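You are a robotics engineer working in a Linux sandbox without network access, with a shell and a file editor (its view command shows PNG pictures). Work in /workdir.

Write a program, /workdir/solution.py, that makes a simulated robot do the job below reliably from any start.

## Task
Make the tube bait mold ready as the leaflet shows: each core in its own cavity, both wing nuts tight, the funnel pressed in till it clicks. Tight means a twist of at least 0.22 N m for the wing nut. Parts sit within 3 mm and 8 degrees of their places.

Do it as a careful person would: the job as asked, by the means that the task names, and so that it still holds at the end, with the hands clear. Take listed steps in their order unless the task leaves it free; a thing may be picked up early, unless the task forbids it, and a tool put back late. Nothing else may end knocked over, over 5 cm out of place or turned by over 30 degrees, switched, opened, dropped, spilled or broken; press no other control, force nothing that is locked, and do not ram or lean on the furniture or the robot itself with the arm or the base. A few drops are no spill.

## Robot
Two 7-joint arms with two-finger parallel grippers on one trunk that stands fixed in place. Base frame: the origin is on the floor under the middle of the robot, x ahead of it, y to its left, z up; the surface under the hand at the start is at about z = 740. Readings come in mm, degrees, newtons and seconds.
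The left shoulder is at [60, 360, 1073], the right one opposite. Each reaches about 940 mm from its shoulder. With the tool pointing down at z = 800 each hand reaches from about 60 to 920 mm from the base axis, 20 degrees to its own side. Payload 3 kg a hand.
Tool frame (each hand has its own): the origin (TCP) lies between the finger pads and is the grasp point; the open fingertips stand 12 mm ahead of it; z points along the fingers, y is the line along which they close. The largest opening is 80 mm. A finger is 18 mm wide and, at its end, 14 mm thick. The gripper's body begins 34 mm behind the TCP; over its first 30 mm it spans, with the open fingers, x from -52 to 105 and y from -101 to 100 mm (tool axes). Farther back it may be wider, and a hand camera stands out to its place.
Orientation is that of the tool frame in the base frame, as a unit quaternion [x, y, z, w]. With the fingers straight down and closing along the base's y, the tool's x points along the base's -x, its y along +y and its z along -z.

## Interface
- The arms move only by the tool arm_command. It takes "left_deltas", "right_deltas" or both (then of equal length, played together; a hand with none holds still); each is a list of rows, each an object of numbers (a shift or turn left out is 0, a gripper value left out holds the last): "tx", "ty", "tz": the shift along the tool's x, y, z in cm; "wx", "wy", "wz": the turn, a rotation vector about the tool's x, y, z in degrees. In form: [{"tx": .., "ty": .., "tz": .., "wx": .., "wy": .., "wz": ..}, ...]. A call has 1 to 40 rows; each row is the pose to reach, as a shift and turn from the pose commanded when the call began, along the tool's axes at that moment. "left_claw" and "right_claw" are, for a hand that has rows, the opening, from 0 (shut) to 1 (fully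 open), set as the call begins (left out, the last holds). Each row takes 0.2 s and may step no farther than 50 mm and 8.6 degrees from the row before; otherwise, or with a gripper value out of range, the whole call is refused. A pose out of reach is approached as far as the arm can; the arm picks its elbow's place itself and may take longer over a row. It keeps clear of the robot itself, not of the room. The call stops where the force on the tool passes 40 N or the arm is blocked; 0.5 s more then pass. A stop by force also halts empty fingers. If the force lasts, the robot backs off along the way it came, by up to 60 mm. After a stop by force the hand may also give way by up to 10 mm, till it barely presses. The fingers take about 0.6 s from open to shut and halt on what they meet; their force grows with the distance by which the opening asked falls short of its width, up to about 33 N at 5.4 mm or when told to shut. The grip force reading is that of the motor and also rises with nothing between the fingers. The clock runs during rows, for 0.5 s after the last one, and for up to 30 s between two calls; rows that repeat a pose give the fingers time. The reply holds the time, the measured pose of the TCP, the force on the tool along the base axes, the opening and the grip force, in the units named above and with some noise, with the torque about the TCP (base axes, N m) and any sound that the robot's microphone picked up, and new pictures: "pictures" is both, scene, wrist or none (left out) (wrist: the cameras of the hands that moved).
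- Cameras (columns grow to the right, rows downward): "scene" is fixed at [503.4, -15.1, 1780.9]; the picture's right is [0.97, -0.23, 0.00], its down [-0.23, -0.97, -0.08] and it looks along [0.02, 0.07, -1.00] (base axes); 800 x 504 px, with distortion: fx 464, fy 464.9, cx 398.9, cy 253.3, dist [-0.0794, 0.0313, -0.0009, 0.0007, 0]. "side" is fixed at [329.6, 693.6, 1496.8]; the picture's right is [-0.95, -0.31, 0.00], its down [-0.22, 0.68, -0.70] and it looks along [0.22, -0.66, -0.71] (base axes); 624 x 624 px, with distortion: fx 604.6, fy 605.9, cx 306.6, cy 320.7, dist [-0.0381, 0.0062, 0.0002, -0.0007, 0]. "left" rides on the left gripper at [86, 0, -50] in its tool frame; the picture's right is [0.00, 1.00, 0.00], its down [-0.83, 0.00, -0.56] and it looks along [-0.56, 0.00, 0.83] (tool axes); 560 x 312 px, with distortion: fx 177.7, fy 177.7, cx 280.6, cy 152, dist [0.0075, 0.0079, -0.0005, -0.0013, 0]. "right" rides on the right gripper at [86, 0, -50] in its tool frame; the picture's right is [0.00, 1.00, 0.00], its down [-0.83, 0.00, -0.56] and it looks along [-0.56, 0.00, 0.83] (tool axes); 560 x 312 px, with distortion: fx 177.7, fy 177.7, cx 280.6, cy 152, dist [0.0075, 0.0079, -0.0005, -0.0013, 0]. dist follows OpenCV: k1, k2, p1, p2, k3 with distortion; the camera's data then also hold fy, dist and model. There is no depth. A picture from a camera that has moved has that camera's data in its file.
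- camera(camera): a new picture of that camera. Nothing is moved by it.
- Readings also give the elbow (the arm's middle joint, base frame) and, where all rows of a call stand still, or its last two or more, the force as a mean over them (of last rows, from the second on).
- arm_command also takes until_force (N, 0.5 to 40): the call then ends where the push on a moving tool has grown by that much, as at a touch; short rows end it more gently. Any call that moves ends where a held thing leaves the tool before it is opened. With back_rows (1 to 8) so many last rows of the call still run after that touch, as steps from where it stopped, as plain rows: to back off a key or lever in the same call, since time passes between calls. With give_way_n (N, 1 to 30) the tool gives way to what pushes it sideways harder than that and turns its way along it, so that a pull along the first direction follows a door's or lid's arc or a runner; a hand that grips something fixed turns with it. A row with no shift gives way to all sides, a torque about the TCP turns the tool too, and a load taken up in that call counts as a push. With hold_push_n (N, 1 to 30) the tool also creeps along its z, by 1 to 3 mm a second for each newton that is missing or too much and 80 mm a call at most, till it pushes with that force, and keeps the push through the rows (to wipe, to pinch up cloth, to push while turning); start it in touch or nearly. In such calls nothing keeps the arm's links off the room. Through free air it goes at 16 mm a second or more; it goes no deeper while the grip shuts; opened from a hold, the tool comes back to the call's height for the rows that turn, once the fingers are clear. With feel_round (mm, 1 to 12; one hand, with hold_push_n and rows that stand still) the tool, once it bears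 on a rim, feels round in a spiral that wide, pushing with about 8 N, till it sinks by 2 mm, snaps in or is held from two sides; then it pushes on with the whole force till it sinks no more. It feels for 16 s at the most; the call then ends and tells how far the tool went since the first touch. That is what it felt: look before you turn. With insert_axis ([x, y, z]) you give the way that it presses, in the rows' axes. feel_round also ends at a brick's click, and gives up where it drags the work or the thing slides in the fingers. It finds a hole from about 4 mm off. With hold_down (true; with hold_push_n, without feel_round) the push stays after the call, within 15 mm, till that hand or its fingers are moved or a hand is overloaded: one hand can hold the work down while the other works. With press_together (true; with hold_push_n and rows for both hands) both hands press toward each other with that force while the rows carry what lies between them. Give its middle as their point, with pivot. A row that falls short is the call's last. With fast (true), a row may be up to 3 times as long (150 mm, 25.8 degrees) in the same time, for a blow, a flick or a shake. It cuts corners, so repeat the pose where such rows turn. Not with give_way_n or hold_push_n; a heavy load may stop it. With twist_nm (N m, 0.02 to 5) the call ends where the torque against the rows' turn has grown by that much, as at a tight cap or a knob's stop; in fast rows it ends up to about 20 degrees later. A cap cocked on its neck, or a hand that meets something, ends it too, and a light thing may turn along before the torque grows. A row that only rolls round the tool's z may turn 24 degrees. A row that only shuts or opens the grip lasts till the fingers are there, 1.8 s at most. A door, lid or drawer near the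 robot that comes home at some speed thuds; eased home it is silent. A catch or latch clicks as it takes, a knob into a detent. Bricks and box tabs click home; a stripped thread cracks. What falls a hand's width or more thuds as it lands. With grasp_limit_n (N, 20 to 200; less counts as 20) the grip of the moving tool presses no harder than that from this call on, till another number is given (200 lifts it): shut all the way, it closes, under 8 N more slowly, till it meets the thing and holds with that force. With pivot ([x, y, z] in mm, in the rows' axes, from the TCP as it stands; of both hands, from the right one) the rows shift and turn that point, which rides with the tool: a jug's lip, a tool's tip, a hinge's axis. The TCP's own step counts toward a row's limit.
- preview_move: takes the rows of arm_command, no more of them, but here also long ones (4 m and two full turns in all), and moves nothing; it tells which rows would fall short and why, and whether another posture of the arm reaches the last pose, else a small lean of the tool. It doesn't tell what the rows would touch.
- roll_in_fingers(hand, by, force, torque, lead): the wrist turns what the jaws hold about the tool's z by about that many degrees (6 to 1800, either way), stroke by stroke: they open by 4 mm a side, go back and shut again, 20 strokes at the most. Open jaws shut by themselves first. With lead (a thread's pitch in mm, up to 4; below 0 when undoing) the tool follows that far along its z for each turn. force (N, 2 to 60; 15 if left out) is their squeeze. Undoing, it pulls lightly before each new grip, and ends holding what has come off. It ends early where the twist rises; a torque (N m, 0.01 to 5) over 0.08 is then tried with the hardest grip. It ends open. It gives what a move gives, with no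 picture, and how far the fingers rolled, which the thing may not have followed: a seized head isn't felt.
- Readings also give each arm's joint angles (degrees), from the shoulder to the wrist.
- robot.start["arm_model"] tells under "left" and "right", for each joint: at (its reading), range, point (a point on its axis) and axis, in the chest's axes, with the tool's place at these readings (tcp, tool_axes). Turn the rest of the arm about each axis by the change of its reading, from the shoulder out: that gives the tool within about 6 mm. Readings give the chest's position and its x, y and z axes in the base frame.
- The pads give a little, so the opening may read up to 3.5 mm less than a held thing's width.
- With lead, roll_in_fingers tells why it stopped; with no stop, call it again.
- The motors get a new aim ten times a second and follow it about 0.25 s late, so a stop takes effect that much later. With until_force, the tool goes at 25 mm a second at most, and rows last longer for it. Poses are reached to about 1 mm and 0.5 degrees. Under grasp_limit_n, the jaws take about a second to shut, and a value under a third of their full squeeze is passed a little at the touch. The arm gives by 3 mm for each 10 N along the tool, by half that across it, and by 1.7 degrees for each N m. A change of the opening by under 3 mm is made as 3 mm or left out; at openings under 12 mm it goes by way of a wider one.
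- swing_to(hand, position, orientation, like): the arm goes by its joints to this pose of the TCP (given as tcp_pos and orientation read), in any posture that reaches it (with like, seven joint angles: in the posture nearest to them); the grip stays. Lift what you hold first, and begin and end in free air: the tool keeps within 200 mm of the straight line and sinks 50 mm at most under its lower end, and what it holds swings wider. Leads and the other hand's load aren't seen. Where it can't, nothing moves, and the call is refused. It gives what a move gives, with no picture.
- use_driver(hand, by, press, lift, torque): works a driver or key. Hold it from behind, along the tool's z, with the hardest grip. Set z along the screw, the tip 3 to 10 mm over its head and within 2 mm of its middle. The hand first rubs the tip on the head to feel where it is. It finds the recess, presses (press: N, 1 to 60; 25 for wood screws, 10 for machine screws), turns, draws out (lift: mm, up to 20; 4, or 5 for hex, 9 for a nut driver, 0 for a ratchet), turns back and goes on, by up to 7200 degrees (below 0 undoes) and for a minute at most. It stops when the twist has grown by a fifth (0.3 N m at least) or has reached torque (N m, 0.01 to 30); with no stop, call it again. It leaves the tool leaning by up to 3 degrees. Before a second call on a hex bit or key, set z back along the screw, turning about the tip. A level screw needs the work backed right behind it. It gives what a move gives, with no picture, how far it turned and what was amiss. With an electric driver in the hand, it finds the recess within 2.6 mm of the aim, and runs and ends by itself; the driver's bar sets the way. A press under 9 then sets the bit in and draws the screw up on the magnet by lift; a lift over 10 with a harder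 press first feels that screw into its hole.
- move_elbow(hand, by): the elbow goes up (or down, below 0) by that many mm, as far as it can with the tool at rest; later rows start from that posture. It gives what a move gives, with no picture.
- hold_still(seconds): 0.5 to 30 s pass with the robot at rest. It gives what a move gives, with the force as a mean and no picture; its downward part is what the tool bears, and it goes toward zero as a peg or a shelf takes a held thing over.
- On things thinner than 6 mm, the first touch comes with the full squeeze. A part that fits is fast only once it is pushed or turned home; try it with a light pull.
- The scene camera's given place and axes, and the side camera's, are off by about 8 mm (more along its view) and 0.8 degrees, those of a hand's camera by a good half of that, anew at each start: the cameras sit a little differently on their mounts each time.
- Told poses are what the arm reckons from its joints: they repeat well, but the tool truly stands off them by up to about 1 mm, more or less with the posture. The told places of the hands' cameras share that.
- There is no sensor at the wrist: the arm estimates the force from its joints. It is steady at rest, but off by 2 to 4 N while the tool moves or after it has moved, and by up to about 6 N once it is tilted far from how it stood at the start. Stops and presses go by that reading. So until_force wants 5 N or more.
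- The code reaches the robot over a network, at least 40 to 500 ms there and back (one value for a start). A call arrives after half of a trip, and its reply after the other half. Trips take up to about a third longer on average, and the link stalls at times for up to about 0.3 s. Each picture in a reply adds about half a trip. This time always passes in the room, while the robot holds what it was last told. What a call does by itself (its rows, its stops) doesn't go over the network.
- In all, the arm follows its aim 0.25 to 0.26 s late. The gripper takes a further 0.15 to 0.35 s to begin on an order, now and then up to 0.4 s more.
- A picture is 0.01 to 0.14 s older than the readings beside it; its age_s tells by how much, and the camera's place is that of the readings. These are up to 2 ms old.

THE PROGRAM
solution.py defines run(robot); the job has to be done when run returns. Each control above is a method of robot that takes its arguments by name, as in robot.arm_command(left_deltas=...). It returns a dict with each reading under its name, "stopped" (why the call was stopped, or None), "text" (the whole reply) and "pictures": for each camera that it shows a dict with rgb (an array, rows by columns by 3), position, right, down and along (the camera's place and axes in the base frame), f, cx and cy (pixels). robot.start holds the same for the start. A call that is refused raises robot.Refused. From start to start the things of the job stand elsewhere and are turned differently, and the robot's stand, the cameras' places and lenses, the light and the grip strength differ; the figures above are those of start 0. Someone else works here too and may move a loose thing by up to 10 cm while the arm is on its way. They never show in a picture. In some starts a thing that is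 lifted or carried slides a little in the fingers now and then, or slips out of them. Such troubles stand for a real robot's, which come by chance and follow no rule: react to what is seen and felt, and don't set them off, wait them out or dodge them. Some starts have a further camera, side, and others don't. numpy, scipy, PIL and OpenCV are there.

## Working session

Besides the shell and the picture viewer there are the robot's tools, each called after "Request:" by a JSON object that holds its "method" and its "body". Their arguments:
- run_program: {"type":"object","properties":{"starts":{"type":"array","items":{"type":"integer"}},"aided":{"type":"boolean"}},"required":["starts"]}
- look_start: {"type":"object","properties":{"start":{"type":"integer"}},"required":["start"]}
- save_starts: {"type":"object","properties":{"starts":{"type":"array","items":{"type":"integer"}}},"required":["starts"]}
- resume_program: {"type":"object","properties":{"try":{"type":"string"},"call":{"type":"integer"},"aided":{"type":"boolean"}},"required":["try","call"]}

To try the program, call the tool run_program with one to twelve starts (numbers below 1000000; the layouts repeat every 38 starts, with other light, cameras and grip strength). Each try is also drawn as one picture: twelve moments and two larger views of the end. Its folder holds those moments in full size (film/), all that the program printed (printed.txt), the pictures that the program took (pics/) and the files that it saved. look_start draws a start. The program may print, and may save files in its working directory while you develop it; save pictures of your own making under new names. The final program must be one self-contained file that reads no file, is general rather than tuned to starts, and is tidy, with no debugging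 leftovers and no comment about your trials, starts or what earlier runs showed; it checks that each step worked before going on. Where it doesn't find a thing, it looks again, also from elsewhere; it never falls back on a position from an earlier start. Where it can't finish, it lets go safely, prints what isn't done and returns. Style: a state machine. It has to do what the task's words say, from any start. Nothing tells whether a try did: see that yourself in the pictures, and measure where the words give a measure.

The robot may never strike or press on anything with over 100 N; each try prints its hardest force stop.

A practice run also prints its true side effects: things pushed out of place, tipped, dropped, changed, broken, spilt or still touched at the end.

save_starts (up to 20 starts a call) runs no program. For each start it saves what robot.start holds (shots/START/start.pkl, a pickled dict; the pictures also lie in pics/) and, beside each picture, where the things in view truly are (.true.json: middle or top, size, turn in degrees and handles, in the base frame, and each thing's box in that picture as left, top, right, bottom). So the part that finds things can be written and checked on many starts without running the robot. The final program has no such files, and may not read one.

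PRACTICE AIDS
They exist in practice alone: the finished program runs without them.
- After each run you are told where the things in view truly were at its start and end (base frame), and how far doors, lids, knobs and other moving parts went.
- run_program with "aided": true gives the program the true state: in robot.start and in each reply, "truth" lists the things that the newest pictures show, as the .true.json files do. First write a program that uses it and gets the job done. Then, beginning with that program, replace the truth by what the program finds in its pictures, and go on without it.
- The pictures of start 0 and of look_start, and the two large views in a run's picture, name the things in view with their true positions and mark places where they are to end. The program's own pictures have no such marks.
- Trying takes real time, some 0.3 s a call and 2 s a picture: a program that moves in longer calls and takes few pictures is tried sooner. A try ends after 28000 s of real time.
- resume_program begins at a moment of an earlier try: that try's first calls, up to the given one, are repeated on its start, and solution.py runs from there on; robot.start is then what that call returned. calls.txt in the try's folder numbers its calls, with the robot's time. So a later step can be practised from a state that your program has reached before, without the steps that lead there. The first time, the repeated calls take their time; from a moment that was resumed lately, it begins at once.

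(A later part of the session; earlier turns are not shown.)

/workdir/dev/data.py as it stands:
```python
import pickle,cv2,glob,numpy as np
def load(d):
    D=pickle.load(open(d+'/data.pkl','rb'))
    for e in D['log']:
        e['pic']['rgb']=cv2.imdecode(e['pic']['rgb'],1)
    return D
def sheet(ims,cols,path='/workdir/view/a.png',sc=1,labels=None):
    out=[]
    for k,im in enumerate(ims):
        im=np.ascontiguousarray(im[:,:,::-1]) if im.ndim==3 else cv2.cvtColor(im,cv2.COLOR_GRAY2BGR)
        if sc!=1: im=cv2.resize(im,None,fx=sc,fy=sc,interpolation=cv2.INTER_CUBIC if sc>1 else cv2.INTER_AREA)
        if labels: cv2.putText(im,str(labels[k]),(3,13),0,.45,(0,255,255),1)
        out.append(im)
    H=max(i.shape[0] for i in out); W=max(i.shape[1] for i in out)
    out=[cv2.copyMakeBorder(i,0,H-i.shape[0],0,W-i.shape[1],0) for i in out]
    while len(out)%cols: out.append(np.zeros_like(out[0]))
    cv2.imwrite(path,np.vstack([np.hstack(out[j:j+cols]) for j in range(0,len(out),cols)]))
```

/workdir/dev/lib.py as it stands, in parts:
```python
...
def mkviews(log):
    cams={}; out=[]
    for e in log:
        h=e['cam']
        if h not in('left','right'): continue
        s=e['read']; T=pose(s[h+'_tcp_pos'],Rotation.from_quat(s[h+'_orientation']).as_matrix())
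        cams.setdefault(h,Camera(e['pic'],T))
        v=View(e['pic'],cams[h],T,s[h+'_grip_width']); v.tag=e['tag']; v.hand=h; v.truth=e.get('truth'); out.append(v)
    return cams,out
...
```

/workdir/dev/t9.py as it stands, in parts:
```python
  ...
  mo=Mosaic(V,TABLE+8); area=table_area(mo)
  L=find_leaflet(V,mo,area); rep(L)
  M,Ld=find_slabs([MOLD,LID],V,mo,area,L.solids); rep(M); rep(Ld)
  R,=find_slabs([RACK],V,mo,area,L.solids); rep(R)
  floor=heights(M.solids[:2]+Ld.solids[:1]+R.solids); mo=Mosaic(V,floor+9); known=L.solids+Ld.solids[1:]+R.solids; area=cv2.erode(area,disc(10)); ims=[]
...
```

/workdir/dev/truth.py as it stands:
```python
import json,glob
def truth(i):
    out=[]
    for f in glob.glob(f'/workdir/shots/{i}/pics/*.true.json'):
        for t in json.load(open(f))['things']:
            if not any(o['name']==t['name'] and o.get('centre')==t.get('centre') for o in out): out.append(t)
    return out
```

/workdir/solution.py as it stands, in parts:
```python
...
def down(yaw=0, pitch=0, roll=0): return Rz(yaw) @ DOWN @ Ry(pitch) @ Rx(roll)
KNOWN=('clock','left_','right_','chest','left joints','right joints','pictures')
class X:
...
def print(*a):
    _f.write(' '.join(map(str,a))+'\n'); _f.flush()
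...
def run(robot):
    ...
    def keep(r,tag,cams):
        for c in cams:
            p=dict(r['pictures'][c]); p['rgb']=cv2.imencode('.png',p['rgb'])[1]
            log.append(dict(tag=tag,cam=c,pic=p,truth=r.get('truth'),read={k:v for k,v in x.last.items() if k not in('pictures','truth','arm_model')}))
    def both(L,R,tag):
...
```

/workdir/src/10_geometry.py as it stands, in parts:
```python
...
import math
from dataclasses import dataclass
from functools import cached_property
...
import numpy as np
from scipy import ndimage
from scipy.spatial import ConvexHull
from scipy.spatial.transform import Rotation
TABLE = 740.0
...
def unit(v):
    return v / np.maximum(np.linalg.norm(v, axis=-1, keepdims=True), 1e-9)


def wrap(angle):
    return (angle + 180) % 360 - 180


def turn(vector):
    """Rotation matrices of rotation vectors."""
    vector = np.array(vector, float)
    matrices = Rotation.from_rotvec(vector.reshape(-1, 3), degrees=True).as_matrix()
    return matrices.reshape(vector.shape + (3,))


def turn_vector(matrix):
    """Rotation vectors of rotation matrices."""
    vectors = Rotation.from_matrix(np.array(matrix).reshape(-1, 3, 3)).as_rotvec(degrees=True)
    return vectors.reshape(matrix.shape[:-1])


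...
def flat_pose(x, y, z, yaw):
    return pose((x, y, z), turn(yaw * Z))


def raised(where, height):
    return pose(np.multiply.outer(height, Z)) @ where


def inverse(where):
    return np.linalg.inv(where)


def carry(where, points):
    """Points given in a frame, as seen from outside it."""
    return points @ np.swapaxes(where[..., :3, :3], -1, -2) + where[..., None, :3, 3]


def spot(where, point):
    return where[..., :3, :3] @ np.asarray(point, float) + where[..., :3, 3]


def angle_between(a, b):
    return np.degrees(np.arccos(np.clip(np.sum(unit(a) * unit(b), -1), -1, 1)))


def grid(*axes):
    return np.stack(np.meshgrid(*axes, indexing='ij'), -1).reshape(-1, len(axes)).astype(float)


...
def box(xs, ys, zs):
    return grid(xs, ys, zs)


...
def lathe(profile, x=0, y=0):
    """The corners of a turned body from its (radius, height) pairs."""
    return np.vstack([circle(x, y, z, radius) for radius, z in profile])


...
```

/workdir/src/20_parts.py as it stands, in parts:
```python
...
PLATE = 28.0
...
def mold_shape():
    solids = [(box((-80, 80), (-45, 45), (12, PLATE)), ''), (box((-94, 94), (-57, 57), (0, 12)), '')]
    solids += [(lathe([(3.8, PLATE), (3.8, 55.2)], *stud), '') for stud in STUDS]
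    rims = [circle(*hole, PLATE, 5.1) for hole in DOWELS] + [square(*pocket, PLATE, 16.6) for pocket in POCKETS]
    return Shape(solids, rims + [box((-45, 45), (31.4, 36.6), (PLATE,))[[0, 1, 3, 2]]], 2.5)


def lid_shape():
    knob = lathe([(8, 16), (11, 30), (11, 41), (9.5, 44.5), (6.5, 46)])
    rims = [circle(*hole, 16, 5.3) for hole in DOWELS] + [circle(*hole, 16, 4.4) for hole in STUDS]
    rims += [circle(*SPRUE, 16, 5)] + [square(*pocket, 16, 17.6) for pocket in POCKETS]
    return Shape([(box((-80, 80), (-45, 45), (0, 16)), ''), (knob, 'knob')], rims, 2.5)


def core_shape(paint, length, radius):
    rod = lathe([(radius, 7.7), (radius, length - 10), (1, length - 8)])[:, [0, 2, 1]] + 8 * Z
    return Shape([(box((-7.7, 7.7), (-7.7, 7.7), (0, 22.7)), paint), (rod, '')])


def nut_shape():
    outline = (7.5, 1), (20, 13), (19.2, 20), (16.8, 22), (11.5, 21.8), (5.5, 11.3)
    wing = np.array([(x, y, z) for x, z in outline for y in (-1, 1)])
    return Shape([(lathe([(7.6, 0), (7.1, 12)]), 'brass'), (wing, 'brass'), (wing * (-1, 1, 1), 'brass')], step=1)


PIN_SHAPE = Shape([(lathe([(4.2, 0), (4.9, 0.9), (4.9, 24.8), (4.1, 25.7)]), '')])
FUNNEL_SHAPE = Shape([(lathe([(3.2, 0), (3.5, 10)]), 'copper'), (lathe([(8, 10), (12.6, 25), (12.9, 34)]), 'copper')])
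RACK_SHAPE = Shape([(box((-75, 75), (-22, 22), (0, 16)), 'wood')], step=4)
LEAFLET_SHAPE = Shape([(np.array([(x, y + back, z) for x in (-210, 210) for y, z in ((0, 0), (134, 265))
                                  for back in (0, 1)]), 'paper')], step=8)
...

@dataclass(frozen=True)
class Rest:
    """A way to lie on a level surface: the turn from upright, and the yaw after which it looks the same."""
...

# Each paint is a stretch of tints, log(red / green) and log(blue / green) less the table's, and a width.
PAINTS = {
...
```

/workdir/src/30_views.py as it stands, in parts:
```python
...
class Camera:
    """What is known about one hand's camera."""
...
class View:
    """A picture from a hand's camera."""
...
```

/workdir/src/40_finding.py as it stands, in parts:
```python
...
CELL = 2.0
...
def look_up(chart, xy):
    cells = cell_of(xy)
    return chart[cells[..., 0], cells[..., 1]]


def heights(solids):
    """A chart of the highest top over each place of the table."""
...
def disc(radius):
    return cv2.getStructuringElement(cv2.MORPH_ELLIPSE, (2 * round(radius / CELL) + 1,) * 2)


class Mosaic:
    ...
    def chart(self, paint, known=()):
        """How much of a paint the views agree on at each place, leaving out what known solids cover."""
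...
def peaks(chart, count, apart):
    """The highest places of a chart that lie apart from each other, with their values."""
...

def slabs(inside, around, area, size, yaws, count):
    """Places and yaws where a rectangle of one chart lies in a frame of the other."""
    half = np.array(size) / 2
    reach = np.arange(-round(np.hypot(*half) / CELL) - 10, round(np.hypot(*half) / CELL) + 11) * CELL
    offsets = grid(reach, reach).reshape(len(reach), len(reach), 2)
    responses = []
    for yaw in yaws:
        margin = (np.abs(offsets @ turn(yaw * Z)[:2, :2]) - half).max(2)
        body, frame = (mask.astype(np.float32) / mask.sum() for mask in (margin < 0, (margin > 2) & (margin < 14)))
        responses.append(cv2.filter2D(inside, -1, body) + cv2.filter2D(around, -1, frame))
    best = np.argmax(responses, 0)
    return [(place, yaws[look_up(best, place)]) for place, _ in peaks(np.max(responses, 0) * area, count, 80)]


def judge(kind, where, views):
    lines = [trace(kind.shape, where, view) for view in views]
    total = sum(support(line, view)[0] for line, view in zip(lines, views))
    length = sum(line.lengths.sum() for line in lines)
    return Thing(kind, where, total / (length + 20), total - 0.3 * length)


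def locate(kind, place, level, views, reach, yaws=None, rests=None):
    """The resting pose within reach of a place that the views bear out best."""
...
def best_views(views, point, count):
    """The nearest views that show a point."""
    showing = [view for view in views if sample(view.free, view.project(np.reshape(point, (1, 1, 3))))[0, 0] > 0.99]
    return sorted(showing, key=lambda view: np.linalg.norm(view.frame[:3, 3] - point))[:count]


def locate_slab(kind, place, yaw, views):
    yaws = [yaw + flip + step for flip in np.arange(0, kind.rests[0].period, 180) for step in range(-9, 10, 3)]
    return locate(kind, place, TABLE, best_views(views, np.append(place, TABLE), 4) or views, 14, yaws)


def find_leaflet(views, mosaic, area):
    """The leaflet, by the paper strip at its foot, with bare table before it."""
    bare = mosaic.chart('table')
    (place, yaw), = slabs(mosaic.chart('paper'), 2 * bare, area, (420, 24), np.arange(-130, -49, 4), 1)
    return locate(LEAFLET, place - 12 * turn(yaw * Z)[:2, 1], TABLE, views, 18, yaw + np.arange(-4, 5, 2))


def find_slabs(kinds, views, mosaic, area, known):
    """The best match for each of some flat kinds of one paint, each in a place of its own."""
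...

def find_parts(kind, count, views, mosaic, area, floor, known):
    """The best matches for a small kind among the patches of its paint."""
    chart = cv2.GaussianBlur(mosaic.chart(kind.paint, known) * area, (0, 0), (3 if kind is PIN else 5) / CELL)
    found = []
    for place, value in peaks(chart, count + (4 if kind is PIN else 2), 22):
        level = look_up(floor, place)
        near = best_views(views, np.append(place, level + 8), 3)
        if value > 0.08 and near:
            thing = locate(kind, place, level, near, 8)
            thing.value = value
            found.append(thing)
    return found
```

View /workdir/view/a.png

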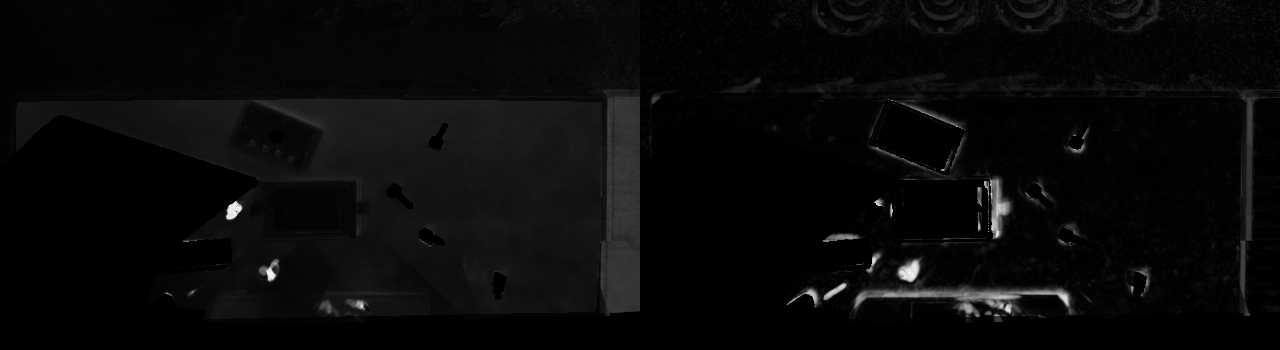

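```bash
cd /workdir; python3 - <<'E'
s=open('/workdir/src/40_finding.py').read()
a=s.index('def slabs('); b=s.index('def judge(')
s=s[:a]+'''def slabs(inside, around, area, size, yaws, count, open_back=False):
    """Places and yaws where a rectangle of one chart lies in a frame of the other."""
    half = np.array(size) / 2
    reach = np.arange(-round(np.hypot(*half) / CELL) - 10, round(np.hypot(*half) / CELL) + 11) * CELL
    offsets = grid(reach, reach).reshape(len(reach), len(reach), 2)
    responses = []
    for yaw in yaws:
        local = offsets @ turn(yaw * Z)[:2, :2]
        margin = (np.abs(local) - half).max(2)
        frame = (margin > 2) & (margin < 14) & ~(open_back & (local[..., 1] > half[1]))
        body, frame = (mask.astype(np.float32) / mask.sum() for mask in (margin < 0, frame))
        responses.append(cv2.filter2D(inside, -1, body) * (cv2.filter2D(around, -1, frame) + 0.1))
    best = np.argmax(responses, 0)
    return [(place, yaws[look_up(best, place)]) for place, _ in peaks(np.max(responses, 0) * area, count, 80)]


'''+s[b:]
a=s.index('def locate_slab('); b=s.index('def find_parts(')
s=s[:a]+'''def find_leaflet(mosaic, area):
    """The leaflet, by the strip of paper at its foot with bare table before it."""
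    places = slabs(mosaic.chart('paper'), mosaic.chart('table'), area, (420, 24), np.arange(-134, -45, 4), 2, True)
    return max((locate(LEAFLET, place - 12 * turn(yaw * Z)[:2, 1], TABLE, mosaic.views, 18, yaw + np.arange(-4, 5, 2))
                for place, yaw in places), key=lambda thing: thing.quality)


def find_slab(kind, mosaic, area, known):
    """The best match for a flat, oblong kind of thing."""
    size = np.ptp(kind.shape.corners, axis=0)[:2]
    found = []
    for place, yaw in slabs(mosaic.chart(kind.paint, known), mosaic.chart('table'), area, size, np.arange(0, 180, 10), 3):
        yaws = [yaw + flip + step for flip in np.arange(0, kind.rests[0].period, 180) for step in range(-9, 10, 3)]
        near = best_views(mosaic.views, np.append(place, TABLE), 4) or mosaic.views
        found.append(locate(kind, place, TABLE, near, 14, yaws))
    return max(found, key=lambda thing: thing.quality)


'''+s[b:]
open('/workdir/src/40_finding.py','w').write(s)
s=open('/workdir/dev/t9.py').read()
s=s.replace("find_leaflet(V,mo,area)","find_leaflet(mo,area)").replace("M,Ld=find_slabs([MOLD,LID],V,mo,area,L.solids)","M,Ld=[find_slab(k,mo,area,L.solids) for k in(MOLD,LID)]").replace("R,=find_slabs([RACK],V,mo,area,L.solids)","R=find_slab(RACK,mo,area,L.solids)")
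open('/workdir/dev/t9.py','w').write(s)
E
python3 dev/t9.py | grep -v "core.*off [0-4]\.. [0-9] "
```

```text
  left [-0.08 -0.29  4.62] [-0.18 -0.08  0.26]
  right [-0.07 -0.27  5.11] [0.28 0.01 0.39]
   leaflet      q 1.45 s  806 v 0.00  off 3.6 0   2.2
   lower half   q 0.71 s 1904 v 0.00  off 1.9 0   7.9
   upper half   q 0.94 s 1671 v 0.00  off 1.3 0   7.9
   rack         q 1.19 s  494 v 0.00  off 1.1 0   8.9
   red core     q 0.24 s  -13 v 0.09  off 132.8 180     <<< 10.7
   yellow core  q 0.25 s  -12 v 0.10  off 226.2 171     <<< 12.2
   green core   q 0.28 s    0 v 0.22  off 7.2 173     <<< 13.7
   blue core    q 0.24 s  -18 v 0.15  off 14.8 180     <<< 15.4
   funnel       q 0.98 s  206 v 0.78  off 6.6 86     <<< 15.9
   funnel       q 0.66 s  111 v 0.23  off 10.6 138     <<< 15.9
   wing nut     q 0.72 s  162 v 0.79  off 1.6 0   17.0
   wing nut     q 0.72 s  138 v 0.72  off 2.1 5   17.0
   wing nut     q 0.42 s   42 v 0.41  off 9.6 72     <<< 17.0
   dowel pin    q 0.55 s   40 v 0.75  off 2.1 0   17.6
   dowel pin    q 0.50 s   32 v 0.76  off 1.1 0   17.6
   dowel pin    q 0.32 s    8 v 0.54  off 49.7 90     <<< 17.6
  left [-0.08 -0.32  4.7 ] [-0.17 -0.29  0.11]
  right [-0.08 -0.32  4.69] [-0.06  0.12  0.33]
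   leaflet      q 1.44 s 1581 v 0.00  off 5.1 0   1.8
   lower half   q 0.64 s 1565 v 0.00  off 3.4 0   6.1
   upper half   q 0.88 s 1463 v 0.00  off 3.2 0   6.1
   rack         q 1.39 s 1221 v 0.00  off 3.5 0   7.2
   red core     q 0.29 s    3 v 0.18  off 466.9 127     <<< 9.0
   yellow core  q 0.26 s   -7 v 0.11  off 763.4 82     <<< 10.6
   green core   q 0.28 s   -2 v 0.27  off 14.6 22     <<< 12.3
   blue core    q 0.15 s  -58 v 0.12  off 32.8 12     <<< 13.5
   funnel       q 0.87 s  203 v 0.88  off 1.9 86   14.0
   funnel       q 0.33 s   18 v 0.12  off 12.2 145     <<< 14.0
   wing nut     q 0.87 s  160 v 0.88  off 4.2 2   14.8
   wing nut     q 0.67 s  142 v 0.88  off 3.4 1   14.8
   wing nut     q 0.49 s   56 v 0.60  off 8.8 76     <<< 14.8
   dowel pin    q 0.53 s   43 v 0.73  off 4.3 0   15.4
   dowel pin    q 0.46 s   34 v 0.66  off 3.5 0   15.4
   dowel pin    q 0.30 s    6 v 0.77  off 56.8 90     <<< 15.4
  left [-0.06 -0.29  4.86] [0.24 0.04 0.76]
  right [-0.1  -0.28  4.91] [ 0.21  0.29 -0.23]
   leaflet      q 1.36 s  671 v 0.00  off 3.0 1   2.0
   lower half   q 0.61 s 1459 v 0.00  off 2.7 0   7.2
   upper half   q 0.68 s 1213 v 0.00  off 3.9 0   7.2
   rack         q 0.97 s  370 v 0.00  off 2.8 4   8.2
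   red core     q 0.47 s   23 v 0.57  off 679.6 27     <<< 9.4
   yellow core  q 0.21 s  -24 v 0.09  off 397.1 114     <<< 10.6
   green core   q 0.23 s  -22 v 0.18  off 14.8 25     <<< 12.4
   blue core    q 0.24 s  -14 v 0.12  off 12.0 2     <<< 14.2
   funnel       q 1.01 s   70 v 0.60  off 2.2 86   14.5
   funnel       q 0.74 s   70 v 0.36  off 10.0 85     <<< 14.5
   wing nut     q 0.77 s  153 v 0.88  off 3.1 3   15.6
   wing nut     q 0.58 s   39 v 0.77  off 4.6 2   15.6
   wing nut     q 0.39 s   35 v 0.38  off 16.0 60     <<< 15.6
   dowel pin    q 0.52 s   35 v 0.73  off 6.3 0     <<< 16.1
   dowel pin    q 0.47 s   27 v 0.70  off 6.9 0     <<< 16.1
   dowel pin    q 0.24 s    1 v 0.53  off 71.2 90     <<< 16.1
  left [-0.07 -0.25  5.08] [-0.01  0.36 -1.05]
  right [-0.11 -0.24  4.91] [-0.07  0.43 -0.28]
   leaflet      q 0.22 s -142 v 0.00  off 381.1 30     <<< 2.1
   lower half   q 0.66 s 1667 v 0.00  off 1.9 0   7.6
   upper half   q 0.23 s -144 v 0.00  off 339.0 32     <<< 7.6
   rack         q 0.36 s   19 v 0.00  off 336.7 9     <<< 8.6
   red core     q 0.17 s  -39 v 0.15  off 17.0 91     <<< 10.0
   yellow core  q 0.27 s   -6 v 0.13  off 342.7 91     <<< 11.1
   green core   q 0.35 s   27 v 0.20  off 10.6 90     <<< 12.9
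   blue core    q 0.42 s   34 v 0.20  off 24.1 146     <<< 14.4
   funnel       q 0.71 s   77 v 0.49  off 6.9 57     <<< 14.8
   funnel       q 0.66 s   68 v 0.14  off 9.0 100     <<< 14.8
   wing nut     q 0.62 s  119 v 0.74  off 2.5 2   16.0
   wing nut     q 0.41 s   40 v 0.40  off 12.8 74     <<< 16.0
   wing nut     q 0.33 s   16 v 0.17  off 9.7 82     <<< 16.0
   dowel pin    q 0.62 s   68 v 0.73  off 2.6 0   16.6
   dowel pin    q 0.25 s    1 v 0.70  off 490.8 90     <<< 16.6
   dowel pin    q 0.22 s   -7 v 0.76  off 247.6 90     <<< 16.6
```

View /workdir/view/a.png

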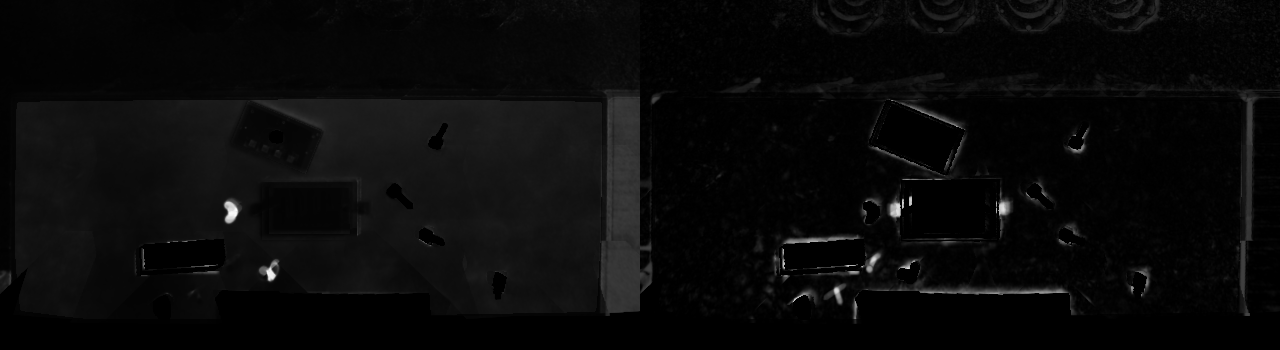

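```bash
cd /workdir
cat > src/50_arm.py <<'E'


# ---------------------------------------------------------------- the arms

DOWN = np.diag([-1.0, 1.0, -1.0])
WIDE = 80.0


def tool_axes(yaw, pitch=0):
    """Fingers down, turned by yaw; pitch raises the camera's side."""
    return turn(np.multiply.outer(yaw, Z)) @ DOWN @ turn(np.multiply.outer(pitch, Y))


def lean_of(where):
    """The level rotation vector that tips the fingers from straight down to where they point."""
    pointing = where[..., :3, 2]
    return unit(np.cross(-Z, pointing)) * angle_between(-Z, pointing)[..., None]


def line_to(start, goal, step, turn_step=6.0):
    """Evenly spaced poses from just after start to goal."""
    shift, spin = goal[:3, 3] - start[:3, 3], turn_vector(goal[:3, :3] @ start[:3, :3].T)
    count = max(1, math.ceil(np.linalg.norm(shift) / step), math.ceil(np.linalg.norm(spin) / turn_step))
    shares = np.arange(1, count + 1)[:, None] / count
    return list(pose(start[:3, 3] + shares * shift, turn(shares * spin) @ start[:3, :3]))


class Chain:
    """An arm's joints, to tell beforehand what it reaches and where its links will be."""

    def __init__(self, model, chest):
        self.at, self.limits = np.array(model['at']), np.array(model['range'])
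        self.points = carry(chest, np.array(model['point']))
        self.axes = unit(np.array(model['axis'])) @ chest[:3, :3].T
        self.tool = chest @ pose(model['tcp'], np.array(model['tool_axes']).T)
        self.shoulder = self.points[0]
        self.sense = np.sign(self.axes[0, 2])

    def bearing(self, position):
        return np.degrees(np.arctan2(position[..., 1] - self.shoulder[1], position[..., 0] - self.shoulder[0]))

    def yaw_of(self, where):
        """The tool's yaw, counted within the sweep of the last joint."""
        level = turn(-lean_of(where)) @ where[..., :3, :3] @ DOWN
        middle = self.bearing(where[..., :3, 3]) - self.sense * self.limits[6].mean()
        return middle + wrap(np.degrees(np.arctan2(level[..., 1, 0], level[..., 0, 0])) - middle)

    def forward(self, angles):
        moved, points, axes = pose(np.zeros((len(angles), 3))), [], []
        for point, axis, change in zip(self.points, self.axes, (angles - self.at).T):
            points.append(spot(moved, point))
            axes.append(moved[:, :3, :3] @ axis)
            spin = turn(change[:, None] * axis)
            moved = moved @ pose(point - spin @ point, spin)
        return moved @ self.tool, np.stack(points, 1), np.stack(axes, 1)

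    def solve(self, goals):
        """For each goal: how strained the posture is (infinite out of reach), and the joints' places."""
        bearing = self.bearing(goals[:, :3, 3])
        angles = np.tile([0.0, 30, 0, 95, 0, 55, 0], (len(goals), 1))
        angles[:, 0], angles[:, 6] = self.sense * bearing, self.sense * (bearing - self.yaw_of(goals))
        for _ in range(14):
            tool, points, axes = self.forward(angles)
            spin = turn_vector(goals[:, :3, :3] @ np.swapaxes(tool[:, :3, :3], 1, 2))
            error = np.hstack([goals[:, :3, 3] - tool[:, :3, 3], 4 * spin])
            effect = np.dstack([np.radians(np.cross(axes, tool[:, None, :3, 3] - points)), 4 * axes])
            step = (effect @ np.linalg.solve(np.swapaxes(effect, 1, 2) @ effect + 0.05 * np.eye(6), error[..., None]))[..., 0]
            angles += step * 20 / np.maximum(np.abs(step).max(1, keepdims=True), 20)
        room = np.minimum(angles - self.limits[:, 0], self.limits[:, 1] - angles).min(1)
        bend = angles[:, 3]
        strain = np.clip(1 - room / 30, 0, None) ** 2 + np.clip((75 - bend) / 25, 0, None) ** 2
        strain += np.clip(np.abs(angles[:, 4]) / 60 - 0.5, 0, None) ** 2
        return np.where((np.abs(error).max(1) < 1) & (room > 6) & (bend > 44), strain, np.inf), points


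class Arm:
    """One arm with its gripper and camera. Moves are given as poses in the base frame."""

    def __init__(self, robot, side):
        self.robot, self.side, self.reply = robot, side, robot.start
        chest = pose(robot.start['chest position'], np.array(robot.start['chest axes']).T)
        self.chain = Chain(robot.start['arm_model'][side], chest)
        self.camera = Camera(robot.start['pictures'][side], self.pose)
        outward = np.sign(self.chain.shoulder[1])
        self.park = pose(self.chain.shoulder * (1, 1, 0) + (340, 130 * outward, TABLE + 290), DOWN)
        self.mold = None

    def read(self, name):
        return self.reply[f'{self.side}_{name}']

    @property
    def pose(self):
        return pose(self.read('tcp_pos'), Rotation.from_quat(self.read('orientation')).as_matrix())

    @property
    def opening(self):
        return self.read('grip_width')

    def rows(self, poses):
        steps = inverse(self.pose) @ np.array(poses)
        values = np.hstack([steps[:, :3, 3] / 10, turn_vector(steps[:, :3, :3])])
        return [dict(zip(('tx', 'ty', 'tz', 'wx', 'wy', 'wz'), map(float, row))) for row in values]

    def command(self, poses, opening=None, **options):
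        options[f'{self.side}_deltas'] = self.rows(poses)
        if opening is not None:
            options[f'{self.side}_claw'] = float(np.clip(opening / WIDE, 0, 1))
        self.reply = self.robot.arm_command(**options)
        return not self.reply['stopped']

    def follow(self, poses, opening=None, **options):
        """Goes through closely spaced poses; False if it was stopped or fell short."""
        for first in range(0, len(poses), 24):
            piece = poses[first:first + 24]
            if not self.command(line_to(self.pose, piece[0], 45, 8) + piece[1:], opening, **options):
                return False
            if np.linalg.norm(self.pose[:3, 3] - piece[-1][:3, 3]) > 6:
                return False
        return True

    def slide(self, goal, step, **options):
        return self.follow(line_to(self.pose, goal, step), **options)

    def rise(self, height, step=12):
        return self.slide(raised(self.pose, height), step)

    def grip(self, opening):
        self.command([self.pose] * 2, opening)

    def look(self):
        self.command([self.pose] * 2, pictures='wrist')
        return View(self.reply['pictures'][self.side], self.camera, self.pose, self.opening)

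    def between(self, start, goal, step):
        """Poses from just after start to goal that turn the way the wrist can."""
        ends = np.array([start, goal])
        places, leans, yaws = ends[:, :3, 3], lean_of(ends), self.chain.yaw_of(ends)
        spin = np.hypot(yaws[1] - yaws[0], np.linalg.norm(leans[1] - leans[0]))
        count = max(1, math.ceil(np.linalg.norm(places[1] - places[0]) / step), math.ceil(spin / 6))
        places, leans, yaws = (np.linspace(*values, count + 1)[1:] for values in (places, leans, yaws))
        return list(pose(places, turn(leans) @ tool_axes(yaws)))
E
cat > src/60_room.py <<'E'


# ---------------------------------------------------------------- room to move

def spaced(low, high, step):
    return np.linspace(low, high, max(2, math.ceil((high - low) / step) + 1))


def box_faces(lows, highs, step):
    points = grid(*[spaced(low, high, step) for low, high in zip(lows, highs)])
    return points[(np.isclose(points, lows) | np.isclose(points, highs)).any(1)]


def finger_points(narrowest, widest):
    """Points of the space that the fingers sweep between two openings."""
    layers = [grid(spaced(-half, half, 4.5), spaced(narrowest / 2, widest / 2 + thick, 4.5), (z,))
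              for z, half, thick in ((12, 9, 14), (5, 9, 15), (-3, 9, 16), (-14, 10, 20), (-26, 11, 25))]
    return np.vstack([layer * (1, side, 1) for layer in layers for side in (1, -1)])


BODY_POINTS = np.vstack([
    grid(spaced(-20, 20, 14), spaced(-101, 101, 14), (-34,)),
    grid((-51, -36, 36, 51), spaced(-101, 101, 14), (-41.5,)),
    grid((-51, 51), spaced(-101, 101, 14), (-56, -72, -100)),
    grid(spaced(63, 87, 12), (-18, -6, 6, 18), (-41.5,)),
    grid((105,), (-18, -6, 6, 18), (-59, -80)),
])
LEAFLET_PLANES = ConvexHull([(x, y, z) for x in (-210, 210) for y, z in ((0, -5), (134, 265), (193, -5))]).equations


class Room:
    """The space that the things on the table leave to a hand."""

    def __init__(self, things):
        self.leaflets = [thing for thing in things if thing.kind is LEAFLET]
        self.tops = heights([solid for thing in things if thing.kind is not LEAFLET for solid in thing.solids])
        self.near, self.wide = cv2.dilate(self.tops, disc(2.5)), cv2.dilate(self.tops, disc(10))

    @staticmethod
    def sunk(chart, poses, points):
        placed = carry(poses, points)
        return (look_up(chart, placed) - placed[..., 2]).max(-1)

    def depth(self, poses, narrowest, widest):
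        """How far each pose would have to rise for the hand to be clear; below 0 it is clear."""
        return np.maximum(self.sunk(self.near, poses, finger_points(narrowest, widest)) + 0.6,
                          self.sunk(self.wide, poses, BODY_POINTS) + 2.5)

    def leaflet_gap(self, points):
        gaps = [(carry(inverse(thing.pose), points) @ LEAFLET_PLANES[:, :3].T + LEAFLET_PLANES[:, 3]).max(-1)
                for thing in self.leaflets]
        return np.min(gaps + [np.full(points.shape[:-1], 1000.0)], 0)

    def strain(self, arm, poses, opening, load=np.zeros((0, 3))):
        """The strain of each pose for an arm; infinite out of reach or too near the leaflet."""
        if not len(poses):
            return np.zeros(0)
        strain, joints = arm.chain.solve(poses)
        hand = np.vstack([BODY_POINTS[::2], finger_points(opening, opening)[::3], load])
        forearm = joints[:, [4]] + np.array([0, 0.25, 0.5])[:, None] * (joints[:, [3]] - joints[:, [4]])
        links = np.hstack([carry(poses, grid((0,), (0,), (-125, -170, -215, -250))), forearm])
        gap = np.minimum(self.leaflet_gap(carry(poses, hand)).min(1), self.leaflet_gap(links).min(1) - 62)
        return np.where(gap > 7, strain + np.clip(1 - gap / 30, 0, None), np.inf)

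    def route(self, arm, start, goal, opening, held=None):
        """Poses that lead up, across over everything and down to the goal; None if there is no way."""
        load = np.zeros((0, 3)) if held is None else carry(held.pose, held.kind.skin)
        body = np.vstack([BODY_POINTS, finger_points(arm.opening, arm.opening), finger_points(opening, opening), load])
        step = 30 if held is None else 22
        for pull in (0, 50, 110, 190):
            stops = [start] + [pose(-min(pull, max(end[0, 3] - 380, 0)) * X) @ end for end in (start, goal)] + [goal]
            across = np.array([start] + [where for a, b in zip(stops, stops[1:]) if not np.allclose(a, b)
                                         for where in arm.between(a, b, step)])
            lift = self.sunk(np.maximum(self.wide, TABLE + 40), across, body) + (9 if held else 16)
            across[:, 2, 3] = np.maximum(across[:, 2, 3], (across[:, 2, 3] + lift).max())
            climb, descent = line_to(start, across[0], 14), line_to(across[-1], goal, 12)
            if np.isfinite(self.strain(arm, across[min(2, len(across) - 1):], opening, load[::4])).all():
                return climb + list(across) + [across[-1]] + descent
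        return None

    def viewpoints(self, arm, target, distance, yaws, pitches):
        """Tool poses from which the camera has a target in plain view, with yaw, pitch and strain of each."""
        yaw, pitch, below, farther = grid(yaws, pitches, (0, 0.25), (1, 1.3, 1.7)).T
        axes, mount = tool_axes(yaw, pitch), arm.camera.mount
        rays = unit(mount[:3, 2] + below[:, None] * mount[:3, 1]) * (distance * farther)[:, None]
        poses = pose(target - (axes @ (mount[:3, 3] + rays)[..., None])[..., 0], axes)
        sight = target + unit(spot(poses, mount[:3, 3]) - target)[:, None] * np.arange(8, 120, 4)[:, None]
        hidden = (look_up(self.tops, sight) > sight[..., 2]).any(1) | (self.leaflet_gap(sight) < 3).any(1)
        strain = np.full(len(poses), np.inf)
        clear = self.depth(poses, WIDE, WIDE) < -10
        strain[clear] = self.strain(arm, poses[clear], WIDE)
        return poses, yaw, pitch, strain + 3 * hidden + below + 3 * (farther - 1)
E
cat > src/70_plans.py <<'E'


# ---------------------------------------------------------------- plans

@dataclass
class Plan:
    """One move of a thing: by which arm and grasp, from which tool pose, to which pose of the thing."""
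    arm: Arm
    grasp: Grasp
    pick: np.ndarray
    goal: np.ndarray
    seats: bool
    cost: float


def awkwardness(room, arm, poses, grasps, limit=400):
    """How awkward each tool pose is with its grasp; infinite where it cannot be taken."""
    lean = np.linalg.norm(lean_of(poses), axis=1)
    cost = np.where((lean < 53) & (np.abs(poses[:, 2, 1]) < 0.34), (lean / 45) ** 2, np.inf)
    widths = np.array([grasp.width for grasp in grasps])
    for width in np.unique(widths):
        rows = np.flatnonzero((widths == width) & np.isfinite(cost))
        if len(rows):
            cost[rows] += np.where(room.depth(poses[rows], width, width + GAPE) < 0, 0, np.inf)
            cost[rows] += 0.5 * (room.depth(poses[rows], width, width + GAPE + 12) > 0)
    cost += [grasp.cost for grasp in grasps]
    rows = np.flatnonzero(np.isfinite(cost))
    rows = np.random.default_rng(0).permutation(rows)
    rows = rows[np.argsort(cost[rows] // 1.0, kind='stable')]
    cost[rows[limit:]] = np.inf
    rows = rows[:limit]
    for width in np.unique(widths[rows]):
        same = rows[widths[rows] == width]
        cost[same] += room.strain(arm, poses[same], width + GAPE)
        same = same[np.isfinite(cost[same])]
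        cost[same] += 0.3 * room.strain(arm, raised(poses[same], 35), width + GAPE)
    return cost


def easiest(room, arm, places, grasps):
    """For each grasp: the cost of the easiest of the places, and that place."""
    poses = places[:, None] @ np.array([grasp.tool for grasp in grasps])
    cost = awkwardness(room, arm, poses.reshape(-1, 4, 4), grasps * len(places)).reshape(len(places), -1)
    return cost.min(0), places[cost.argmin(0)]


class Planner:
    """Finds the next move that brings a thing to its seat, by way of the table where one move will not do."""

    def __init__(self, arms, others, area, seat, rng):
        self.arms, self.room, self.area, self.seat, self.rng = arms, Room(others), area, seat, rng

    def plan(self, thing, direct=True):
        for moves in range(0 if direct else 1, 4):
            plan = self.search(thing.kind, thing.pose, moves, direct)
            if plan:
                return plan
        return None

    def search(self, kind, where, moves, direct=True):
        """A first move, such that the thing is seated after so many more."""
        picks = []
        for arm in self.arms:
            grasps = [grasp for grasp in kind.grasps if moves or grasp.seats]
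            costs, places = easiest(self.room, arm, where @ kind.twins, grasps)
            picks += [Plan(arm, grasp, place @ grasp.tool, None, False, cost)
                      for grasp, cost, place in zip(grasps, costs, places) if np.isfinite(cost)]
        if not moves:
            return min(self.seatings(kind, picks), key=lambda plan: plan.cost, default=None)
        for plan in sorted(self.stopovers(kind, picks, moves - 1), key=lambda plan: plan.cost)[:(10, 5, 3)[moves - 1]]:
            if self.search(kind, plan.goal, moves - 1):
                return plan
        return None

    def seatings(self, kind, picks):
        for arm in self.arms:
            own = [pick for pick in picks if pick.arm is arm]
            if own:
                costs, goals = easiest(self.room, arm, self.seat @ kind.twins, [pick.grasp for pick in own])
                yield from (replace(pick, goal=goal, seats=True, cost=pick.cost + cost)
                            for pick, cost, goal in zip(own, costs, goals) if np.isfinite(cost))

    def free_places(self, kind, origin):
        """Roomy places on the table, near the seat, the arms and where the thing comes from."""
        places = grid(*[np.arange(0, size, 5) for size in CHART_SIZE]) * CELL + CHART_CORNER
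        bare = cv2.distanceTransform((self.room.tops <= TABLE).astype(np.uint8), cv2.DIST_L2, 5) * CELL
        inland = cv2.distanceTransform(self.area, cv2.DIST_L2, 5) * CELL
        gap = np.minimum(look_up(bare, places), self.room.leaflet_gap(np.insert(places, 2, TABLE + 60, 1)) - 20)
        gap = np.minimum(gap, look_up(inland, places) * 1.5 - 30) - kind.radius
        reach = np.max([np.linalg.norm(places - arm.chain.shoulder[:2], axis=1) for arm in self.arms], 0)
        merit = np.minimum(gap, 100) - 0.12 * np.linalg.norm(places - origin[:2], axis=1) - 0.3 * np.clip(reach - 720, 0, None)
        merit = np.where(gap > 12, merit - 0.1 * np.linalg.norm(places - self.seat[:2, 3], axis=1), -np.inf)
        merit += self.rng.uniform(0, 8, len(merit))
        for _ in range(5):
            place = places[merit.argmax()]
            if np.isfinite(merit.max()):
                yield place
            merit[np.linalg.norm(places - place, axis=1) < 90] = -np.inf

    def stopovers(self, kind, picks, moves):
        """For each roomy place, arm and way to lie from which so many moves may do: the easiest ways to put it there."""
        if not picks:
            return
        for rank, place in enumerate(self.free_places(kind, picks[0].pick[:3, 3])):
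            for arm, rest in itertools.product(self.arms, kind.rests):
                own = sorted((pick for pick in picks if pick.arm is arm), key=lambda pick: pick.cost)
                if rest.moves != moves or not own:
                    continue
                goals = np.array([kind.resting(rest, *place, TABLE, yaw) for yaw in range(0, 360, 30)])
                goals, plans = np.repeat(goals, len(own), 0), own * len(goals)
                tools = np.array([plan.grasp.tool for plan in plans])
                eased = set_down_poses(kind, goals, tools)
                costs = awkwardness(self.room, arm, eased @ tools, [plan.grasp for plan in plans], 200)
                costs += [plan.cost for plan in plans]
                costs += 0.25 * rank + angle_between(eased[:, :3, 2], goals[:, :3, 2]) / 20
                by_yaw = costs.reshape(-1, len(own))
                for row in np.argsort(by_yaw.min(1))[:3]:
                    best = row * len(own) + by_yaw[row].argmin()
                    if np.isfinite(costs[best]):
                        yield replace(plans[best], goal=goals[best], cost=costs[best])


def set_down_poses(kind, goals, tools):
    """The goals tipped a little toward an upright hand, no farther than the thing falls back by itself."""
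    lean = lean_of(goals @ tools)
    ease = np.clip(np.linalg.norm(lean, axis=-1, keepdims=True) - 30, 0, kind.settles)
    tipped = pose(goals[..., :3, 3], turn(-unit(lean) * ease) @ goals[..., :3, :3])
    tipped[..., 2, 3] += TABLE - carry(tipped, kind.shape.corners)[..., 2].min(-1)
    return tipped
E
python3 - <<'E'
s=open('/workdir/src/10_geometry.py').read()
s=s.replace("from dataclasses import dataclass","from dataclasses import dataclass, replace").replace("from scipy import ndimage\n","")
open('/workdir/src/10_geometry.py','w').write(s)
s=open('/workdir/src/20_parts.py').read()
s=s.replace("solids += [(lathe([(3.8, PLATE)","solids += [(box((-114, 114), (-12, 12), (0, 3)), '')] * 0\n    solids += [(lathe([(3.8, PLATE)") if False else s
a=s.index('@dataclass(frozen=True)\nclass Rest'); b=s.index('# Each paint')
s=s[:a]+'''GAPE = 14.0


@dataclass(frozen=True)
class Rest:
    """A way to lie on a level surface.

    tip is the turn from upright, period the yaw after which it looks the same, moves how often it
    has to be turned over before it can be seated, and roll how far it may rock about its own axis.
    """
    tip: tuple
    period: float
    moves: int = 0
    roll: float = 0


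@dataclass(frozen=True)
class Grip:
    """A line along which the fingers may close on a thing, and up to what lean that serves to seat it."""
    axis: int
    height: float
    width: float
    seats_up_to: float = -1


@dataclass(eq=False)
class Grasp:
    """The tool's pose in the thing's frame."""
    tool: np.ndarray
    width: float
    seats: bool
    cost: float


@dataclass(eq=False)
class Kind:
    """A sort of thing. Its frame has z up as it sits in the mold, and its foot at the origin.

    middle is the height of a point in its body, symmetry the number of turns about z that leave it
    the same, and settles the tilt from which it falls back to rest.
    """
    name: str
    shape: Shape
    paint: str
    middle: float
    rests: list
    grips: list = ()
    symmetry: int = 1
    settles: float = 0

    def resting(self, rest, x, y, z, yaw):
        """Its pose with the middle over (x, y) on a surface at height z."""
        tipped = pose(axes=turn(rest.tip)) @ pose(-self.middle * Z)
        return flat_pose(x, y, z - carry(tipped, self.shape.corners)[:, 2].min(), yaw) @ tipped

    def centre(self, where):
        return spot(where, self.middle * Z)

    @cached_property
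    def radius(self):
        return np.linalg.norm(self.shape.corners - self.middle * Z, axis=1).max()

    @cached_property
    def skin(self):
        return box_faces(self.shape.corners.min(0), self.shape.corners.max(0), 12)

    @cached_property
    def twins(self):
        spins = pose(axes=turn(np.outer(np.arange(self.symmetry) * 360 / self.symmetry, Z)))
        return np.vstack([spins, pose(2 * self.middle * Z, turn(180 * X)) @ spins]) if self is PIN else spins

    @cached_property
    def grasps(self):
        """Every grasp by one of the grips in which the hand meets the thing nowhere else."""
        found = []
        sides = (1,) if self.symmetry % 2 == 0 else (1, -1)
        on_pad = (0, 5.5), (2.5, 7), (-2.5, 7), (4, 8), (-4, 8), (5.5, 9.5), (-5.5, 9.5)
        for grip, side, lean, (x, z) in itertools.product(self.grips, sides, range(-175, 181, 5), on_pad):
            closing = side * np.eye(3)[grip.axis]
            pointing = turn(lean * closing) @ -Z
            axes = np.column_stack([np.cross(closing, pointing), closing, pointing])
            tool = pose(grip.height * Z - axes @ (x, 0, z), axes)
            px, py, pz = carry(inverse(tool), self.shape.points).T
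            if not np.any((np.abs(px) < 10.5) & (np.abs(py) > grip.width / 2 + 1) & (pz < 13.3) | (pz < -31)):
                seats = abs(lean) <= grip.seats_up_to and (x == 0 or abs(lean) > 30)
                found.append(Grasp(tool, grip.width, seats, (x / 6) ** 2))
        return found


UPRIGHT = (0, 0, 0)
CORE_RESTS = [Rest(UPRIGHT, 360), Rest((0, 90, 0), 360, 1), Rest((0, -90, 0), 360, 1), Rest((90, 0, 0), 360, 1),
              Rest((0, 180, 0), 360, 2)]
CORES = [Kind(f'{paint} core', core_shape(paint, length, radius), paint, 11.5, CORE_RESTS,
              [Grip(1, 19.7, 16, 25), Grip(0, 14, 16)], settles=10)
         for paint, length, radius in (('red', 40, 2), ('yellow', 45, 2.4), ('green', 50, 2.8), ('blue', 55, 3))]
PIN = Kind('dowel pin', PIN_SHAPE, 'odd', 12.85, [Rest(UPRIGHT, 0), Rest((90, 0, 0), 180, 1)],
           [Grip(0, 21, 10, 25)], 24, 5)
LID = Kind('upper half', lid_shape(), 'grey', 8, [Rest(UPRIGHT, 360)], [Grip(0, 31, 22, 15), Grip(1, 31, 22, 15)])
NUT = Kind('wing nut', nut_shape(), 'brass', 10, [Rest(UPRIGHT, 180), Rest((90, 0, 0), 360, 1, 12)],
           [Grip(1, 8.5, 15, 0), Grip(0, 16, 39)], 2, 10)
FUNNEL = Kind('funnel', FUNNEL_SHAPE, 'copper', 21,
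              [Rest((73, 0, 0), 360), Rest(UPRIGHT, 0, -1), Rest((180, 0, 0), 0, 1)],
              [Grip(0, 27, 25.5, 40)], 24, 20)
MOLD = Kind('lower half', mold_shape(), 'grey', 14, [Rest(UPRIGHT, 360)])
RACK = Kind('rack', RACK_SHAPE, 'wood', 8, [Rest(UPRIGHT, 180)])
LEAFLET = Kind('leaflet', LEAFLET_SHAPE, 'paper', 0, [Rest(UPRIGHT, 360)])

'''+s[b:]
open('/workdir/src/20_parts.py','w').write(s)
E
cat > dev/t10.py <<'E'
exec(open('/workdir/dev/lib.py').read())
from truth import truth
import types
s=pickle.load(open('shots/0/start.pkl','rb')); robot=types.SimpleNamespace(start=s)
arms=[Arm(robot,h) for h in('left','right')]
D=load('runs/016_start9')
for a in arms:
    E=[e for e in D['log'] if e['cam']==a.side]; q=np.array([e['read'][a.side+'_joint angles'] for e in E]); T=a.chain.forward(q)[0]
    print(np.abs(T[:,:3,3]-[e['read'][a.side+'_tcp_pos'] for e in E]).max(0)); t=time.time(); st,_=a.chain.solve(T); print(st,time.time()-t)
for k in CORES[:1]+[PIN,LID,NUT,FUNNEL]: t=time.time(); print(k.name,len(k.grasps),sum(g.seats for g in k.grasps),round(time.time()-t,1))
E
python3 dev/t10.py; python3 - <<'E'
import sys; sys.path.insert(0,'/workdir/dev')
from truth import truth
import collections
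for i in range(38):
    T=truth(i); c=collections.Counter(t['name'] for t in T)
    if sum(c.values())!=12: print(i,dict(c))
print([t for t in truth(0) if t['name']=='sprue funnel'])
E
```

```text
[0.76 0.86 1.03]
[0.   0.   0.   0.   0.09 0.29 0.79 0.43 0.48 0.07 0.07 0.   0.   0.   0.   0.   0.  ] 0.00808095932006836
[0.74 0.95 1.12]
[0.   0.   0.   0.   0.09 0.41 0.   0.07 0.   0.07 0.07 0.07 0.07 0.   0.   0.07 0.07 0.   0.   0.07 0.07] 0.0067310333251953125
red core 1470 22 0.1
dowel pin 504 11 0.0
upper half 606 28 0.1
wing nut 1008 1 0.1
funnel 504 41 0.0
0 {'mold core': 4, 'dowel pin': 2, 'upper mold half': 1, 'wing nut': 2, 'sprue funnel': 1, 'pin rack': 1}
1 {'mold core': 4, 'dowel pin': 2, 'upper mold half': 1, 'wing nut': 2, 'sprue funnel': 1}
3 {'mold core': 4, 'dowel pin': 2, 'upper mold half': 1, 'wing nut': 2, 'sprue funnel': 1, 'pin rack': 1}
4 {'mold core': 4, 'dowel pin': 2, 'upper mold half': 1, 'wing nut': 2, 'sprue funnel': 1, 'pin rack': 1}
5 {'mold core': 4, 'dowel pin': 2, 'upper mold half': 1, 'wing nut': 2, 'sprue funnel': 1, 'pin rack': 1}
6 {'mold core': 4, 'dowel pin': 2, 'upper mold half': 1, 'wing nut': 2, 'sprue funnel': 1, 'pin rack': 1}
7 {'mold core': 4, 'dowel pin': 2, 'upper mold half': 1, 'wing nut': 2, 'sprue funnel': 1, 'pin rack': 1}
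9 {'mold core': 4, 'dowel pin': 2, 'upper mold half': 1, 'wing nut': 2, 'sprue funnel': 1, 'pin rack': 1}
10 {'mold core': 4, 'dowel pin': 2, 'upper mold half': 1, 'wing nut': 2, 'sprue funnel': 1, 'pin rack': 1}
11 {'mold core': 4, 'dowel pin': 2, 'upper mold half': 1, 'wing nut': 2, 'sprue funnel': 1, 'pin rack': 1}
13 {'mold core': 4, 'dowel pin': 2, 'upper mold half': 1, 'wing nut': 2, 'sprue funnel': 1, 'pin rack': 1}
14 {'mold core': 4, 'dowel pin': 2, 'upper mold half': 1, 'wing nut': 2, 'sprue funnel': 1, 'pin rack': 1}
15 {'mold core': 4, 'dowel pin': 2, 'upper mold half': 1, 'wing nut': 2, 'sprue funnel': 1, 'pin rack': 1}
17 {'mold core': 4, 'dowel pin': 2, 'upper mold half': 1, 'wing nut': 2, 'sprue funnel': 1, 'pin rack': 1}
19 {'mold core': 4, 'dowel pin': 2, 'upper mold half': 1, 'wing nut': 2, 'sprue funnel': 1, 'pin rack': 1}
20 {'mold core': 4, 'dowel pin': 2, 'upper mold half': 1, 'wing nut': 2, 'sprue funnel': 1, 'pin rack': 1}
21 {'mold core': 4, 'dowel pin': 2, 'upper mold half': 1, 'wing nut': 2, 'sprue funnel': 1, 'pin rack': 1}
22 {'mold core': 4, 'dowel pin': 2, 'upper mold half': 1, 'wing nut': 2, 'sprue funnel': 1}
23 {'mold core': 4, 'dowel pin': 2, 'upper mold half': 1, 'wing nut': 2, 'sprue funnel': 1, 'pin rack': 1}
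24 {'mold core': 4, 'dowel pin': 2, 'upper mold half': 1, 'wing nut': 2, 'sprue funnel': 1, 'pin rack': 1}
25 {'mold core': 4, 'dowel pin': 2, 'upper mold half': 1, 'wing nut': 2, 'sprue funnel': 1, 'pin rack': 1}
26 {'mold core': 4, 'dowel pin': 2, 'upper mold half': 1, 'wing nut': 2, 'sprue funnel': 1, 'pin rack': 1}
27 {'mold core': 4, 'dowel pin': 2, 'upper mold half': 1, 'wing nut': 2, 'sprue funnel': 1, 'pin rack': 1}
28 {'mold core': 4, 'dowel pin': 2, 'upper mold half': 1, 'wing nut': 2, 'sprue funnel': 1, 'pin rack': 1}
29 {'mold core': 4, 'dowel pin': 2, 'upper mold half': 1, 'wing nut': 2, 'sprue funnel': 1, 'pin rack': 1}
30 {'mold core': 4, 'dowel pin': 2, 'upper mold half': 1, 'wing nut': 2, 'sprue funnel': 1, 'pin rack': 1}
32 {'mold core': 4, 'dowel pin': 2, 'upper mold half': 1, 'wing nut': 2, 'sprue funnel': 1, 'pin rack': 1}
34 {'mold core': 4, 'dowel pin': 2, 'upper mold half': 1, 'wing nut': 2, 'sprue funnel': 1, 'pin rack': 1}
35 {'mold core': 4, 'dowel pin': 2, 'upper mold half': 1, 'wing nut': 2, 'sprue funnel': 1, 'pin rack': 1}
36 {'mold core': 4, 'dowel pin': 2, 'upper mold half': 1, 'wing nut': 2, 'sprue funnel': 1}
37 {'mold core': 4, 'dowel pin': 2, 'upper mold half': 1, 'wing nut': 2, 'sprue funnel': 1, 'pin rack': 1}
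[{'name': 'sprue funnel', 'centre': [403.0, 118.0, 751.0], 'size': [26.0, 26.0, 34.0], 'yaw': -116.0, 'tilt': 73, 'foot_top_z': [733.0, 768.0], 'box': [364, 391, 386, 410]}]
```

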